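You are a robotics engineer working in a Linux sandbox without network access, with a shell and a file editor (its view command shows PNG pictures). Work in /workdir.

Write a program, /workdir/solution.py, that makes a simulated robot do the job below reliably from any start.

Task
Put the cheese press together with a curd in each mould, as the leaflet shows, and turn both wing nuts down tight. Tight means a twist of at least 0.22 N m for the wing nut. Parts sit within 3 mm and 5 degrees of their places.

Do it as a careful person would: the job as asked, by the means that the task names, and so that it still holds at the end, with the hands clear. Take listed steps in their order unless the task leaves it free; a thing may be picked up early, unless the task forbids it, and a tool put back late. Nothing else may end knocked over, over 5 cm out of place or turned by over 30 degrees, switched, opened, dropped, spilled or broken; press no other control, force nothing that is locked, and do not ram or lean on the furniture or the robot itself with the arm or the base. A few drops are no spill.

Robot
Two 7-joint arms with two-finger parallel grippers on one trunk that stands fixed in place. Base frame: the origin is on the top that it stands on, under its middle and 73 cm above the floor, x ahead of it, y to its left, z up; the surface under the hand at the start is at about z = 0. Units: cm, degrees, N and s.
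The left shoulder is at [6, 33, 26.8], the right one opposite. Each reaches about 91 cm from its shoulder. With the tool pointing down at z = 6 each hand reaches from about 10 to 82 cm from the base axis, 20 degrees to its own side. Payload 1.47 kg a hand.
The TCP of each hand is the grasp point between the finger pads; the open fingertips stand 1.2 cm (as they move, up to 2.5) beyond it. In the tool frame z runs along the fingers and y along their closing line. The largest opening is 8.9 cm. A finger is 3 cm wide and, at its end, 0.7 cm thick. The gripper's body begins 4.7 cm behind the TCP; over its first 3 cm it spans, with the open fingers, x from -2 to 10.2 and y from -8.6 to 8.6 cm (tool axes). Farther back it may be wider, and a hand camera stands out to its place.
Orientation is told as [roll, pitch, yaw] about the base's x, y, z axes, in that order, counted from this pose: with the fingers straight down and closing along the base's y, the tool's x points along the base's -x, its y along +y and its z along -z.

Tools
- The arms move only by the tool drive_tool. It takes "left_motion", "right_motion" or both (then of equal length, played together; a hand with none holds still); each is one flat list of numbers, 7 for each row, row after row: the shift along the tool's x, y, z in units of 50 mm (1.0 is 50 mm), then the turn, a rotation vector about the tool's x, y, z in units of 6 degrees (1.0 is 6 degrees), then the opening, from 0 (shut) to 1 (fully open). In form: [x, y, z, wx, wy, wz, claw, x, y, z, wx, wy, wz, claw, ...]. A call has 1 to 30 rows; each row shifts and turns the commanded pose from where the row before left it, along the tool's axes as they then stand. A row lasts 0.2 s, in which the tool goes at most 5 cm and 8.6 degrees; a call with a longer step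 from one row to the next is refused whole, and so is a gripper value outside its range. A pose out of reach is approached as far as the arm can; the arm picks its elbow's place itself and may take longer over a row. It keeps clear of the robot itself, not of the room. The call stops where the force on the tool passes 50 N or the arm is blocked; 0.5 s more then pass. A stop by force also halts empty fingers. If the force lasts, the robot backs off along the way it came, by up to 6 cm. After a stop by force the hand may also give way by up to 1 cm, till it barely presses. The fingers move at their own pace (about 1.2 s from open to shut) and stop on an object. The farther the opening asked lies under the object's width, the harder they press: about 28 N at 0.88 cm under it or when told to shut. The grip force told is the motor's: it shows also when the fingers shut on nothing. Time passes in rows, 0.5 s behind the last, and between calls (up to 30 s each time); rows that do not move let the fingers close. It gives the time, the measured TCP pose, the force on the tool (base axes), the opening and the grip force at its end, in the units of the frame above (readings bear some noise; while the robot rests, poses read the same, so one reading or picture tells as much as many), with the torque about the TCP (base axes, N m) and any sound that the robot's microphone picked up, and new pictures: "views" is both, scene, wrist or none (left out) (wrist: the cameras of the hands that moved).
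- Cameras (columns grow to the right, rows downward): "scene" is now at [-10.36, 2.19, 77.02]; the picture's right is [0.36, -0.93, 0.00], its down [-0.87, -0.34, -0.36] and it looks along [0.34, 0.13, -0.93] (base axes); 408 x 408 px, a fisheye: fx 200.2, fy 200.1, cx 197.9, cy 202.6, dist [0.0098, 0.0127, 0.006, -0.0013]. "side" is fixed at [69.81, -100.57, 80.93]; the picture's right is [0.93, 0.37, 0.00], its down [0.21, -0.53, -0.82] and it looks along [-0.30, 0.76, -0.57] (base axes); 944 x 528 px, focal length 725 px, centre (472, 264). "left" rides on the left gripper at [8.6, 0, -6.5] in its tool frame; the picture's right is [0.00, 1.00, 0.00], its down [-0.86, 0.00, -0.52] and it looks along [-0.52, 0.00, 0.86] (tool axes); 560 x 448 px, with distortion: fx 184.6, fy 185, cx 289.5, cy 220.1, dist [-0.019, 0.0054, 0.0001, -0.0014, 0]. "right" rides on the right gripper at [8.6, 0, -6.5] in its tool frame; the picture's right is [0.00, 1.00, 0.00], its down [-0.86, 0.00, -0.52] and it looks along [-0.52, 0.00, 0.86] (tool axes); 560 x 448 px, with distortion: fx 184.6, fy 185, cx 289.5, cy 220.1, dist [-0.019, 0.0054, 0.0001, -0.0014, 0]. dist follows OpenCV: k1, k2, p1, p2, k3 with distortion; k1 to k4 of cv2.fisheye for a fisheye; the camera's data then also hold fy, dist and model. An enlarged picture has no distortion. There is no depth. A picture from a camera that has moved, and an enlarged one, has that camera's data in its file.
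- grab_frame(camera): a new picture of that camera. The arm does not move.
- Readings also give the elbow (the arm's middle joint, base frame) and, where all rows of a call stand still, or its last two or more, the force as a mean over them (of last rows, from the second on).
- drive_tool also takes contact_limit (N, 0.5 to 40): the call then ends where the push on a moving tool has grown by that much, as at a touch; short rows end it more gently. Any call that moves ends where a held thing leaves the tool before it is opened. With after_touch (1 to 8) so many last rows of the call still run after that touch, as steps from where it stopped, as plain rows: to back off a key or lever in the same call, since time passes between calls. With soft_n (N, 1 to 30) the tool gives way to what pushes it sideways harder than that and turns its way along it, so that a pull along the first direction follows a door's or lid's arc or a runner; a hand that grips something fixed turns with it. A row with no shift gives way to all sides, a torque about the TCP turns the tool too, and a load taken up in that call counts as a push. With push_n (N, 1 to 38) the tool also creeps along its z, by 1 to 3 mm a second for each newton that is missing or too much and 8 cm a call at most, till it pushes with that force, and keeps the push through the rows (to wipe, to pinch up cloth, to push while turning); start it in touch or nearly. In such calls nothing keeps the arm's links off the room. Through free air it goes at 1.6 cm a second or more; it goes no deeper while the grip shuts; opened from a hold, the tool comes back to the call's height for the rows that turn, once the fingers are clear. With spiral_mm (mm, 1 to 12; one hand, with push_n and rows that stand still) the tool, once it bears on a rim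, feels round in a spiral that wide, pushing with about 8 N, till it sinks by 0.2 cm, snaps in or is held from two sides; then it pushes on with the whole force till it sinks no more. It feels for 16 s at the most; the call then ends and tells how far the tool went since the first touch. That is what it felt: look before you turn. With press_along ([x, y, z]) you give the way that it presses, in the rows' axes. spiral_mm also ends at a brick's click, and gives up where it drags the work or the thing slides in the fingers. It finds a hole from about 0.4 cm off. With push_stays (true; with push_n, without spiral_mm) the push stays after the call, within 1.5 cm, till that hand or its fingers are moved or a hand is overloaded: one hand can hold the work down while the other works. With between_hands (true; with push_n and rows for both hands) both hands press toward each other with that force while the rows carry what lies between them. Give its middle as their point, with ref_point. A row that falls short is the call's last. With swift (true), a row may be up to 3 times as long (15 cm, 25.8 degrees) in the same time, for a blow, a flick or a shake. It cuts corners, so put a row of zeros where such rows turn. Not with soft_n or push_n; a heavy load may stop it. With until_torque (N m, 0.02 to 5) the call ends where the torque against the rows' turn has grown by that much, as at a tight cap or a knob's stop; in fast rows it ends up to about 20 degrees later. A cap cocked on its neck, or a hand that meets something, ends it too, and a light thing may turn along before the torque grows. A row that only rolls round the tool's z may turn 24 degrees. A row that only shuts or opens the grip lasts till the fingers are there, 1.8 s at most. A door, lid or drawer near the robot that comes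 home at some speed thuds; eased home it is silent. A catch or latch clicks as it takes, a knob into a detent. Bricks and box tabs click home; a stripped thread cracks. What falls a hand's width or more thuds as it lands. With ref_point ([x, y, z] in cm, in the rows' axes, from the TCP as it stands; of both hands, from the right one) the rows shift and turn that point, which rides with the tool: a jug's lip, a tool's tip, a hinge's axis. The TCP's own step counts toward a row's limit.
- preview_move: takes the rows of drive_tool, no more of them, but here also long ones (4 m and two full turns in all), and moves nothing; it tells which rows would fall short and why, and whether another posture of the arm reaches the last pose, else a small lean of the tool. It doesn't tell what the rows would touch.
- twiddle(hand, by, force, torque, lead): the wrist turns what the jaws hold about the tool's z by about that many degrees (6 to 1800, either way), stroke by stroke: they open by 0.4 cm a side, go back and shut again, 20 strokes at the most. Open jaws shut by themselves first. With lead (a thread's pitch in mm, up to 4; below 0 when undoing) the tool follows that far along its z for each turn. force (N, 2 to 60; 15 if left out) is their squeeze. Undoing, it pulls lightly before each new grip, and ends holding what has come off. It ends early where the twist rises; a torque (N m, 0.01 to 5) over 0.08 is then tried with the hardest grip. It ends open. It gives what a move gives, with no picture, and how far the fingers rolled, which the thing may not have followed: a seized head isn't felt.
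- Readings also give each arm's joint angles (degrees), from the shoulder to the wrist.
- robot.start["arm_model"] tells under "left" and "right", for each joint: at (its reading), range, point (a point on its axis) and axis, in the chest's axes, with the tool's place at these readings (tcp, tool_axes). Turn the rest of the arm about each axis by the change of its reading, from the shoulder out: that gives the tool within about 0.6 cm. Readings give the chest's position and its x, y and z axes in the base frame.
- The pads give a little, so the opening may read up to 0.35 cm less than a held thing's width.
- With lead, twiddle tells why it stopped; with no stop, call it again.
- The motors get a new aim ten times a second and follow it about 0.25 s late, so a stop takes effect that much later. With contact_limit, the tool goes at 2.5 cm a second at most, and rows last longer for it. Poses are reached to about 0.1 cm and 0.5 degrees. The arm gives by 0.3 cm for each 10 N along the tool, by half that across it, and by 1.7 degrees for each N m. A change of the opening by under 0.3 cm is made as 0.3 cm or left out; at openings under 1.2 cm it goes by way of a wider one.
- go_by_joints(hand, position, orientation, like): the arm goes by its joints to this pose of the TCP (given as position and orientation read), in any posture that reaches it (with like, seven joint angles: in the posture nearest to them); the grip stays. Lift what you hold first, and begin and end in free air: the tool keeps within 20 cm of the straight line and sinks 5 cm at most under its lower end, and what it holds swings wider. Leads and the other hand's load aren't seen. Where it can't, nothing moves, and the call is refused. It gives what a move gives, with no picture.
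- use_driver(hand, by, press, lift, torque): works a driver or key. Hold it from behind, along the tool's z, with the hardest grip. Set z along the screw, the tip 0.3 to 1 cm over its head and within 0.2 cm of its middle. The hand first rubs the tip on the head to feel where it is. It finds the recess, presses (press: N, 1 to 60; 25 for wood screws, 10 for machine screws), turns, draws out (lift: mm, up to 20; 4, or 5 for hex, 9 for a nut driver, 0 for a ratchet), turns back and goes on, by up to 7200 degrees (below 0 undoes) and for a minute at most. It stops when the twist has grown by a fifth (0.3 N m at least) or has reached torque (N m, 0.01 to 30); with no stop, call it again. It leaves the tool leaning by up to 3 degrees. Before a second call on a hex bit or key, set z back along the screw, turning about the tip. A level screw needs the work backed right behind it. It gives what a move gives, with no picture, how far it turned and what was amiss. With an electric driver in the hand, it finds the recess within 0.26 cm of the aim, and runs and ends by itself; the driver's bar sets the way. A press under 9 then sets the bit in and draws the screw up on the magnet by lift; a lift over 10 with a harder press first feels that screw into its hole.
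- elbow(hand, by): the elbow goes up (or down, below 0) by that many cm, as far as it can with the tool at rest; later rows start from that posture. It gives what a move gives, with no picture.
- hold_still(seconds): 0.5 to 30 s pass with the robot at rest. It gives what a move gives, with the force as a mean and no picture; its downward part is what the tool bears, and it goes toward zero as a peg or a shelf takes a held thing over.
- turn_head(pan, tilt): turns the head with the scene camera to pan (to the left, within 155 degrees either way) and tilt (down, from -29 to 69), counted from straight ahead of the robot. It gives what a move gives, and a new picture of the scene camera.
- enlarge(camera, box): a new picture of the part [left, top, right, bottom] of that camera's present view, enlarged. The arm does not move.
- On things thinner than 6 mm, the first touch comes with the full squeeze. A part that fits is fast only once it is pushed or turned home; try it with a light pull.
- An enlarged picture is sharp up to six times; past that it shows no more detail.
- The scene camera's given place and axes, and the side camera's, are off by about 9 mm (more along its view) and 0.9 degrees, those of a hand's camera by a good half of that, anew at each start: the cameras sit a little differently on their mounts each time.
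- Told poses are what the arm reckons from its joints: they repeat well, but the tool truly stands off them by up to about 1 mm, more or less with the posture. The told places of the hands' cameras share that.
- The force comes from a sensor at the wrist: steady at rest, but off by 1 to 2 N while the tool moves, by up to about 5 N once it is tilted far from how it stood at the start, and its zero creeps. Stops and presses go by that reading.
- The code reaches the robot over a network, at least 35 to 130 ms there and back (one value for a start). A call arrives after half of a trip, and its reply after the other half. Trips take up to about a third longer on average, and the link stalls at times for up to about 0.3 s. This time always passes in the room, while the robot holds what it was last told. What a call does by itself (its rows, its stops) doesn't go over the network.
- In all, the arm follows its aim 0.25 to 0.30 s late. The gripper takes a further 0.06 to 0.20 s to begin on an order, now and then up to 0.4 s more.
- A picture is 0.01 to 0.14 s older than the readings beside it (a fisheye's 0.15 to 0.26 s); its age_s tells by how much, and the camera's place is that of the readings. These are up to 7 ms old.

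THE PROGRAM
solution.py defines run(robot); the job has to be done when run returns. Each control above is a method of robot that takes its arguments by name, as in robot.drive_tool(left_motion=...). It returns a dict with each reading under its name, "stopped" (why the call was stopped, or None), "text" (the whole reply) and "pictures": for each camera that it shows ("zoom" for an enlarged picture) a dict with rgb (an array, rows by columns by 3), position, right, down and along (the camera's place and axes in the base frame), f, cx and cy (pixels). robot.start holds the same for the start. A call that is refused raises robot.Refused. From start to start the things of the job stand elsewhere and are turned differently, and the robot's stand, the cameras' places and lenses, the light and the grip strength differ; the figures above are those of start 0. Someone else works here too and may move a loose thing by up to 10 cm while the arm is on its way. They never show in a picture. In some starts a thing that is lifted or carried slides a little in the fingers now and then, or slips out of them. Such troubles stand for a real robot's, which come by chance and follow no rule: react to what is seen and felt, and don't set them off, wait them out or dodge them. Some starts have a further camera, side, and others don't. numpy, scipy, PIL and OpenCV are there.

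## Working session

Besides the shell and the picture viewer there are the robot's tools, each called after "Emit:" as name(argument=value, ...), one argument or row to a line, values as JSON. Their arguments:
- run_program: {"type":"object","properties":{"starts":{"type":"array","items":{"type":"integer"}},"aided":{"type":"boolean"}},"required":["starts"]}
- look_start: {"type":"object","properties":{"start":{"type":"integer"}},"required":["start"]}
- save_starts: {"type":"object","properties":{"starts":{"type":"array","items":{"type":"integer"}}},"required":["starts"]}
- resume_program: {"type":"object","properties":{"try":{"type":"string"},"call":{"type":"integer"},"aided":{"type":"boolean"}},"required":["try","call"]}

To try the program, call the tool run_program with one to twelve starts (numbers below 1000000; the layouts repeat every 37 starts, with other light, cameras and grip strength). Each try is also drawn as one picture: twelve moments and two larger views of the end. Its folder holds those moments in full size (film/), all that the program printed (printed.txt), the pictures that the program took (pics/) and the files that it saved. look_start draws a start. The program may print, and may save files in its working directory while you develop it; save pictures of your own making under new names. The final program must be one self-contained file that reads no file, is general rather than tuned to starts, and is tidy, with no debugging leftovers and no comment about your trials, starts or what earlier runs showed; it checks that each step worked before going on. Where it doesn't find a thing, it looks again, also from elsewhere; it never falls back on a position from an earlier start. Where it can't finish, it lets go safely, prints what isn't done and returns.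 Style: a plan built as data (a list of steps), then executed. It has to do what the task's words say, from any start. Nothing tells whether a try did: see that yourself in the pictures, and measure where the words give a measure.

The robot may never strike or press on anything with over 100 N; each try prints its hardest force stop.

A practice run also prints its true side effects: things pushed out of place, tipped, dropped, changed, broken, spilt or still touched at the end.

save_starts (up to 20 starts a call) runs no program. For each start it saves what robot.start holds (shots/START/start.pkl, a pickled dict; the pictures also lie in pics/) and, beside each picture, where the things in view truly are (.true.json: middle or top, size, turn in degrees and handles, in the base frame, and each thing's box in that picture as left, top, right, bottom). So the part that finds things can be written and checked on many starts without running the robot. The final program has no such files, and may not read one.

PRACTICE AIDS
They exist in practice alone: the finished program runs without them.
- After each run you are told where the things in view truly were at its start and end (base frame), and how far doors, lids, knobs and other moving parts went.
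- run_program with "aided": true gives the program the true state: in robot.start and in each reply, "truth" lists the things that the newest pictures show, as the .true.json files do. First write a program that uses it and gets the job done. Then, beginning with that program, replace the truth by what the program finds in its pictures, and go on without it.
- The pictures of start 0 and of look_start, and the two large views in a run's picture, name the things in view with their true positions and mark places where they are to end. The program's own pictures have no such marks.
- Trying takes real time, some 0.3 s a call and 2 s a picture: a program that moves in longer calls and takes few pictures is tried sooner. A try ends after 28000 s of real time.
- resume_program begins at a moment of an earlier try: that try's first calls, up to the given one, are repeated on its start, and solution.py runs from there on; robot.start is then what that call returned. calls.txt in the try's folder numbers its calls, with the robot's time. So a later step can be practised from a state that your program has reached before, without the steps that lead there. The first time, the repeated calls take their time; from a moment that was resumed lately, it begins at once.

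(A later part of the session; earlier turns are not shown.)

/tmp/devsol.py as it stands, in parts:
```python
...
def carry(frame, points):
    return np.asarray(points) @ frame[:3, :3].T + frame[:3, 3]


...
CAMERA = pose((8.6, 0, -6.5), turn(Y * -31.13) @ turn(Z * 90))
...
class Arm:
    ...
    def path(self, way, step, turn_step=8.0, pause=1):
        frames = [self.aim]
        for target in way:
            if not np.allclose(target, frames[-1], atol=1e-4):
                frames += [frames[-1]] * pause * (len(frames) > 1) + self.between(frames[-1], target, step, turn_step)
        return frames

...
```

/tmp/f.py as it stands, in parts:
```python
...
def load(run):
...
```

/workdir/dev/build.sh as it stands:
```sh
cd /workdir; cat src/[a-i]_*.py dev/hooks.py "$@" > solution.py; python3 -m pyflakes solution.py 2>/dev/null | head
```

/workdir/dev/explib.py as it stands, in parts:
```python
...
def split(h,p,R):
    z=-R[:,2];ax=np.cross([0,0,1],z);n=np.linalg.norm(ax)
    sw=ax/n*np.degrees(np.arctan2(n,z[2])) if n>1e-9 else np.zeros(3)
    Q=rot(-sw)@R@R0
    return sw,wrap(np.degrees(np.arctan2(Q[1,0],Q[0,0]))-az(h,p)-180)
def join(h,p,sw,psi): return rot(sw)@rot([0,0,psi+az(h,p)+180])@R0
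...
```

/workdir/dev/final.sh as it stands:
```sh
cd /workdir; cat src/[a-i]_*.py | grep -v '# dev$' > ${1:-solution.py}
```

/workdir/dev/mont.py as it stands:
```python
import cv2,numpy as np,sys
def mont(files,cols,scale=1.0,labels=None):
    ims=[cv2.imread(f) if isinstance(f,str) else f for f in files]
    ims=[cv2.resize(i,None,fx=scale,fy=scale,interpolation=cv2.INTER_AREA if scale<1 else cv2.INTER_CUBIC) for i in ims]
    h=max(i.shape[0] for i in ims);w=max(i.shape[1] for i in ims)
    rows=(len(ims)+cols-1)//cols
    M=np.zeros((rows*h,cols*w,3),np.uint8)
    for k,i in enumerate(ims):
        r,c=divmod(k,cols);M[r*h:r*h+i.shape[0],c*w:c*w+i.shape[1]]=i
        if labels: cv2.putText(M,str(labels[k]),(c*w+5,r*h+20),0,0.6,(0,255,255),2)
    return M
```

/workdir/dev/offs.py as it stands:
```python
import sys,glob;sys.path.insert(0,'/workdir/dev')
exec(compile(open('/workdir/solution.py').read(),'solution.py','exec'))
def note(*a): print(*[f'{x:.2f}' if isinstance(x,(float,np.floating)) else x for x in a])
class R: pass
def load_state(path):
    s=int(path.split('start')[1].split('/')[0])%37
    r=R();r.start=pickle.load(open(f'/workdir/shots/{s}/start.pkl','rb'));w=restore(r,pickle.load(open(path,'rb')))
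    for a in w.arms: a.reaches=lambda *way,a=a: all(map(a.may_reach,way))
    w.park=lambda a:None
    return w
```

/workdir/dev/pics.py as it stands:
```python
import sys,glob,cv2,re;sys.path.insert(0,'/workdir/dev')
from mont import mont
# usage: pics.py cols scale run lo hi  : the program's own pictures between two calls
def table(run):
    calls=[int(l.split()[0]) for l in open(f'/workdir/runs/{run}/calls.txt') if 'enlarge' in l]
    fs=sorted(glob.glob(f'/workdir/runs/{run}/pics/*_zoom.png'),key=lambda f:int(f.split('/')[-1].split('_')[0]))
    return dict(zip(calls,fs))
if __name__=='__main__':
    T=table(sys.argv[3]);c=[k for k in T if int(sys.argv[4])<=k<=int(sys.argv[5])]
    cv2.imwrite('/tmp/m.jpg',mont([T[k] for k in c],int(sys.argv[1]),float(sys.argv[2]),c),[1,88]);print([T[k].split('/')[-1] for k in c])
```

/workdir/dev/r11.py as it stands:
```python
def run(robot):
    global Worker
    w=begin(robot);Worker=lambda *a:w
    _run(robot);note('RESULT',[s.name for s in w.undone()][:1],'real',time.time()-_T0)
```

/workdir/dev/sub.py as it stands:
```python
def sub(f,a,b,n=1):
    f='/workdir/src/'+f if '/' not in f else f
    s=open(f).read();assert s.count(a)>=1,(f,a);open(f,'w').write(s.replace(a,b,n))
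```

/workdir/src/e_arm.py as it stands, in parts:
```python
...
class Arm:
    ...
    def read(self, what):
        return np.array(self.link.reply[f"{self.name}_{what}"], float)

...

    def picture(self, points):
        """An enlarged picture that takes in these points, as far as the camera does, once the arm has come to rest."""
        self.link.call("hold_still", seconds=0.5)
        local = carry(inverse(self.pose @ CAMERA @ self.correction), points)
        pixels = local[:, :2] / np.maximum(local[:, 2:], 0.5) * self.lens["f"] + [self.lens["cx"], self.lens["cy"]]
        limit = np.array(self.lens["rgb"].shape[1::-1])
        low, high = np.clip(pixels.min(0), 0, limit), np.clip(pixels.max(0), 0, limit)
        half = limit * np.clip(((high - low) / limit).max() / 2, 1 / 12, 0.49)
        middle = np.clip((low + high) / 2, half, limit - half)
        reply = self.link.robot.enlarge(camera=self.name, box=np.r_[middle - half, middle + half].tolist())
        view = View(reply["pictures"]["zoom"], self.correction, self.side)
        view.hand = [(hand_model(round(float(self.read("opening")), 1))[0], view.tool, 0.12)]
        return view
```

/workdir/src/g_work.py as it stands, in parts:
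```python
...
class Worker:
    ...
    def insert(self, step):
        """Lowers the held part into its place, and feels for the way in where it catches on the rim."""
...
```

```bash
cd /workdir && python3 - <<'E'
L=[l.split() for l in open('runs/054_start87/calls.txt')]
t=[float(l[1]) for l in L];k=[l[3] for l in L]
for i in range(10,len(L)-1):
    if k[i]=='hold_still' and k[i+1] not in('enlarge','hold_still') and k[i-1]!='hold_still':
        print(i+1,t[i],' '.join(f'{k[j][:5]}({t[j]-t[j-1]:.1f})' for j in range(i-9,i+1)))
print([(i+1,k[i],round(t[i]-t[i-1])) for i in range(1,len(L)) if t[i]-t[i-1]>12])
E
python3 dev/pics.py 8 0.3 054_start87 640 1000 | cut -c1-100
```

```text
261 377.0 drive(1.9) drive(3.2) drive(1.4) hold_(1.1) hold_(1.0) hold_(1.1) hold_(1.0) drive(1.2) drive(1.4) hold_(1.5)
709 971.2 previ(0.4) drive(3.1) hold_(1.1) enlar(0.0) drive(0.9) drive(3.4) drive(1.2) drive(1.4) drive(1.2) hold_(1.5)
733 1008.0 previ(0.2) drive(6.4) hold_(1.0) enlar(0.1) drive(1.1) drive(2.7) drive(1.4) drive(1.4) drive(1.2) hold_(1.5)
762 1047.8 enlar(0.1) drive(1.3) drive(3.3) drive(1.0) drive(1.4) drive(1.2) hold_(1.1) enlar(0.0) previ(1.6) hold_(1.7)
764 1050.9 drive(3.3) drive(1.0) drive(1.4) drive(1.2) hold_(1.1) enlar(0.0) previ(1.6) hold_(1.7) previ(1.4) hold_(1.7)
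1474 2001.8 previ(0.2) drive(4.8) hold_(1.0) enlar(0.1) drive(1.1) drive(3.0) drive(1.2) drive(1.4) drive(1.2) hold_(1.6)
1498 2038.2 previ(0.1) drive(6.6) hold_(1.1) enlar(0.0) drive(1.1) drive(2.8) drive(1.5) drive(1.4) drive(1.2) hold_(1.6)
1508 2048.3 previ(0.0) previ(0.1) drive(3.4) hold_(1.0) enlar(0.1) previ(0.1) drive(2.6) hold_(1.1) enlar(0.0) hold_(1.7)
[(91, 'preview_move', 26), (861, 'preview_move', 16), (957, 'preview_move', 15), (1053, 'preview_move', 18), (1253, 'preview_move', 16)]
['691_zoom.png', '698_zoom.png', '702_zoom.png', '709_zoom.png', '714_zoom.png', '718_zoom.png', '72
```

View /tmp/m.jpg

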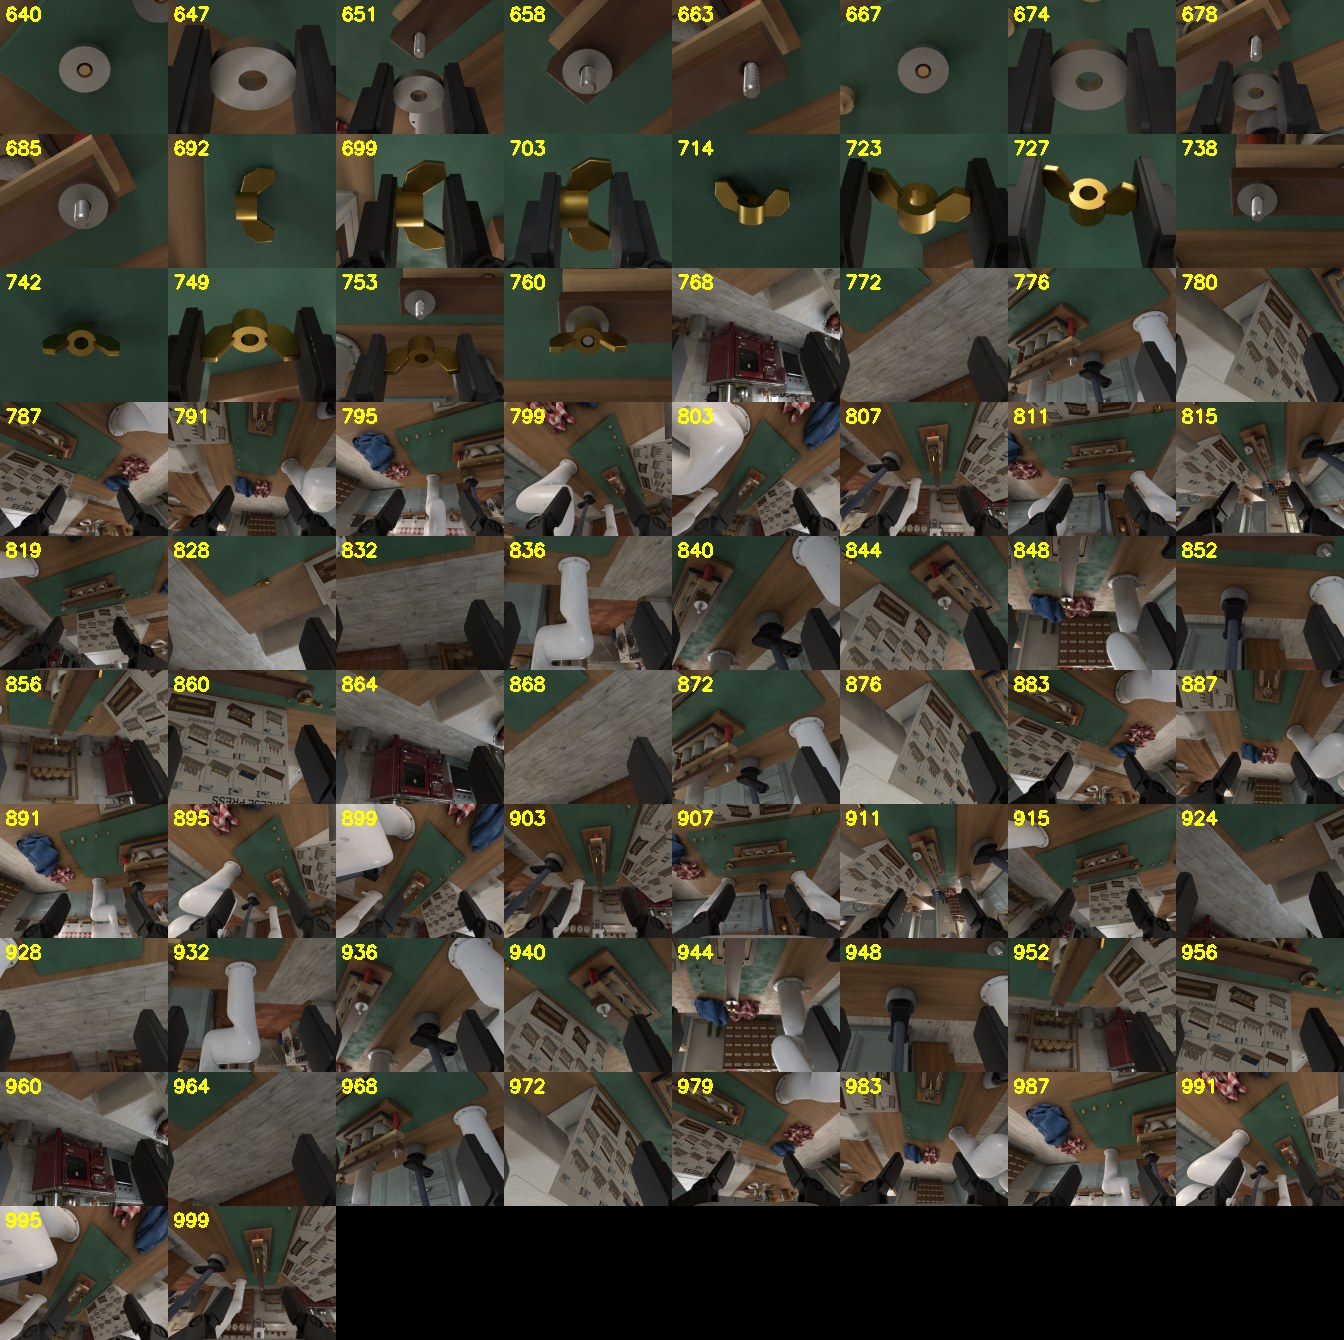

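```bash
cd /workdir && cat > /tmp/k.py <<'E'
import sys,json,glob,pickle,re,numpy as np;sys.path.insert(0,'dev')
from pics import table
T=table('054_start87')
for k in T:
    if k<90 and k>12 and k%3==0 or 765<k<835:
        c=json.load(open(T[k][:-4]+'.json'));print(k,round(c['f']),round(c['cx']),round(c['cy']),end=' | ')
print()
for f in sorted(glob.glob('runs/050_*/state_t*.pkl')):
    run=f.split('/')[1];d=pickle.load(open(f,'rb'));T=table(run);K=[k for k in T if k>d['call']][:2]
    print(run,d['call'],[a['correction'][:3,3].round(2).tolist() for a in d['arms']],[(round(c['f']),round(c['cx']),round(c['cy'])) for k in K for c in [json.load(open(T[k][:-4]+'.json'))]])
E
python3 /tmp/k.py; grep -n "0.76" src_bak5/*.py src_bak9/*.py src_bak12/*.py src/*.py; grep -n "arm.picture\|\.picture(" src/*.py
```

```text
21 389 282 375 | 33 360 289 390 | 45 330 274 386 | 66 372 281 388 | 78 371 260 356 | 768 512 235 76 | 772 535 224 85 | 776 558 212 95 | 780 528 226 74 | 787 195 308 236 | 791 196 309 236 | 795 204 323 247 | 799 198 314 240 | 803 201 318 244 | 807 197 312 239 | 811 192 304 232 | 815 186 295 226 | 819 188 298 228 | 828 573 222 119 | 832 552 220 65 | 
050_start43 158 [[-0.38, 0.21, 0.78], [0.14, 0.44, 0.02]] [(337, 342, 409), (333, 337, 404)]
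050_start52 261 [[0.01, -0.08, 1.72], [-0.13, -0.8, 1.35]] [(201, 258, 243), (186, 295, 225)]
050_start52 375 [[0.01, -0.08, 1.72], [-0.13, -0.8, 1.35]] [(209, 246, 184), (205, 253, 189)]
050_start58 128 [[-0.38, -0.3, 0.26], [0.45, -0.05, 0.4]] [(249, 187, 262), (265, 163, 277)]
050_start58 275 [[-0.38, -0.3, 0.26], [0.45, -0.05, 0.4]] [(263, 415, 318), (251, 397, 304)]
050_start58 649 [[-0.38, -0.3, 0.26], [0.45, -0.05, 0.4]] [(262, 415, 318), (249, 394, 302)]
050_start58 809 [[-0.38, -0.3, 0.26], [0.45, -0.05, 0.4]] [(251, 396, 304), (256, 405, 310)]
050_start58 867 [[-0.38, -0.3, 0.26], [0.45, -0.05, 0.4]] [(1100, 309, 378), (806, 309, 250)]
050_start58 873 [[-0.38, -0.3, 0.26], [0.45, -0.05, 0.4]] [(806, 309, 250), (1101, 316, 338)]
050_start58 907 [[-0.38, -0.3, 0.26], [0.45, -0.05, 0.4]] []
050_start58 911 [[-0.38, -0.3, 0.26], [0.45, -0.05, 0.4]] []
050_start58 915 [[-0.38, -0.3, 0.26], [0.45, -0.05, 0.4]] []
050_start58 919 [[-0.38, -0.3, 0.26], [0.45, -0.05, 0.4]] []
050_start58 923 [[-0.38, -0.3, 0.26], [0.45, -0.05, 0.4]] []
050_start58 927 [[-0.38, -0.3, 0.26], [0.45, -0.05, 0.4]] []
050_start58 931 [[-0.38, -0.3, 0.26], [0.45, -0.05, 0.4]] []
050_start61 286 [[0.13, 0.12, -0.01], [0.29, -0.09, 0.2]] [(279, 357, 330), (280, 351, 310)]
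050_start63 133 [[0.32, -0.54, 1.76], [-0.16, -0.18, 0.66]] [(203, 320, 192), (198, 312, 198)]
050_start63 330 [[0.32, -0.54, 1.76], [-0.16, -0.18, 0.66]] [(192, 271, 233), (197, 264, 238)]
050_start63 527 [[0.32, -0.54, 1.76], [-0.16, -0.18, 0.66]] [(205, 324, 189), (209, 330, 184)]
050_start63 559 [[0.32, -0.54, 1.76], [-0.16, -0.18, 0.66]] [(203, 321, 191), (210, 331, 183)]
050_start64 449 [[0.2, -0.34, 0.16], [0.11, 0.24, 0.06]] [(302, 342, 366), (314, 350, 380)]
050_start65 566 [[0.2, -0.16, -0.09], [-0.25, 0.23, 0.05]] [(1100, 271, 349), (860, 257, 8)]
050_start66 301 [[0.18, -0.32, -1.19], [0.47, -0.2, -0.15]] [(676, 314, 86), (1101, 313, 335)]
050_start66 766 [[0.18, -0.32, -1.19], [0.47, -0.2, -0.15]] [(421, 444, 336), (407, 469, 299)]
050_start69 310 [[-0.08, -0.09, 0.58], [0.35, -0.65, -0.4]] [(501, 394, 123), (503, 413, 126)]
050_start70 312 [[0.41, 0.31, 0.69], [0.28, -0.14, -0.92]] [(779, 304, 72), (1100, 303, 332)]
src_bak5/g_work.py:98:                        views.append(arm.picture(carry(station @ CAMERA, [(-0.76, -1, 1), (0.76, 0.18, 1)])))
src_bak9/g_work.py:114:                        views.append(arm.picture(carry(station @ CAMERA, [(-0.76, -1, 1), (0.76, 0.18, 1)])))
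src_bak12/g_work.py:116:                        views.append(arm.picture(carry(station @ CAMERA, [(-0.76, -1, 1), (0.76, 0.18, 1)])))
src/g_work.py:133:                        views.append(arm.picture(carry(station @ CAMERA, [(-0.76, -1, 1), (0.76, 0.18, 1)])))
src/g_work.py:133:                        views.append(arm.picture(carry(station @ CAMERA, [(-0.76, -1, 1), (0.76, 0.18, 1)])))
src/g_work.py:147:                views.append(arm.picture(carry(station @ CAMERA, [(-1.5, -1.2, 1), (1.5, 0.2, 1)])))
src/g_work.py:298:        return arm.picture(np.vstack([corners + margin * axis for axis in (X, Y, -X, -Y)]))
```

```bash
cd /workdir && python3 - <<'E'
exec(open('dev/sub.py').read())
sub('g_work.py','''arm.picture(carry(station @ CAMERA, [(-0.76, -1, 1), (0.76, 0.18, 1)]))''','''arm.wide_picture(0.76, 1, 0.18)''')
sub('g_work.py','''arm.picture(carry(station @ CAMERA, [(-1.5, -1.2, 1), (1.5, 0.2, 1)]))''','''arm.wide_picture(1.5, 1.2, 0.2)''')
sub('e_arm.py','''    def picture(self, points):''','''    def wide_picture(self, aside, up, down):
        """A picture that reaches so far from the camera's axis, given as tangents."""
        return self.picture(carry(self.aim @ CAMERA, 1000 * np.array([(-aside, -up, 1), (aside, down, 1)])))

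    def picture(self, points):''')
E
sed -n 120,160p src/g_work.py
bash dev/build.sh dev/r11.py; cat > /tmp/l.py <<'E'
exec(open('/workdir/dev/offs.py').read())
w=load_state('/workdir/runs/050_start69/state_05.pkl')
for a in w.arms:
    class Rb:
        def enlarge(s,camera,box): print(camera,np.round(box),a.correction[:3,3]);raise StopIteration
    a.link.call=lambda *x,**k:None;a.link.robot=Rb();a.aim=a.pose
    for args in ((.76,1,.18),(1.5,1.2,.2)):
        try: a.wide_picture(*args)
        except StopIteration: pass
E
python3 /tmp/l.py
```

```text
    # ------------------------------------------------------------ looking

    def look_round(self, arm, target, twists, distance=42):
        """Pictures of a place from several sides."""
        views, arm.claw = [], FULL_OPENING
        for number, twist in enumerate(twists):
            bearing = heading(target - arm.shoulder) + 180 + twist * arm.side
            for down in (52, 62, 72, 85)[2 * (number % 2):]:
                station = arm.viewpoint(target, bearing, down, distance)
                try:
                    if arm.may_reach(station):
                        self.travel(arm, station)
                        views.append(arm.wide_picture(0.76, 1, 0.18))
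                        break
                except Trouble:
                    continue
        return views

    def find_the_mat(self):
        for arm in self.arms:
            arm.untangle()
        views = []
        for arm, x, y in [(arm, x, y) for x, y in ((35, 15), (25, 45), (45, 0)) for arm in self.arms]:
            station = arm.viewpoint(np.array([x, y * arm.side, 0]), 180, 85, 55, above=20)
            if arm.reaches(station):
                arm.move(station)
                views.append(arm.wide_picture(1.5, 1.2, 0.2))
                mat = find_mat(views)
                if mat is not None and arm is self.arms[0]:
                    return mat
                arm.move(arm.rest)
                if mat is not None:
                    return mat
        raise Trouble("the mat is not to be seen")

    def survey(self):
        """Looks over the whole table: each arm at its own end of the mat and at the middle."""
        views = []
        for arm in self.arms:
            middle = self.bench.mat.pose[:3, 3] + [-2, 0, 2]
left [149.  31. 430. 255.] [-0.08 -0.09  0.58]
left [ 12.   0. 560. 439.] [-0.08 -0.09  0.58]
right [147.  31. 428. 256.] [ 0.35 -0.65 -0.4 ]
right [ 10.   0. 559. 439.] [ 0.35 -0.65 -0.4 ]
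```

```bash
cd /workdir && bash dev/final.sh && python3 dev/lint.py solution.py; awk 'length>120' solution.py | wc -l; python3 -c "
import ast;ast.parse(open('solution.py').read())"; diff solution.py runs/054_start84/solution.py; rm -rf src_bak16; cp -r src src_bak16
```

```text
unused globals {'run'}
stored-only attrs set()
0
1031,1034d1030
<     def wide_picture(self, aside, up, down):
<         """A picture that reaches so far from the camera's axis, given as tangents."""
<         return self.picture(carry(self.aim @ CAMERA, 1000 * np.array([(-aside, -up, 1), (aside, down, 1)])))
< 
1530c1526
<                         views.append(arm.wide_picture(0.76, 1, 0.18))
---
>                         views.append(arm.picture(carry(station @ CAMERA, [(-0.76, -1, 1), (0.76, 0.18, 1)])))
1544c1540
<                 views.append(arm.wide_picture(1.5, 1.2, 0.2))
---
>                 views.append(arm.picture(carry(station @ CAMERA, [(-1.5, -1.2, 1), (1.5, 0.2, 1)])))
1936,1937c1932
<             if lean(goal.pose) > 45:
<                 self.laid.append(goal.pose)
---
>             self.laid += [goal.pose] * (lean(goal.pose) > 45)
```

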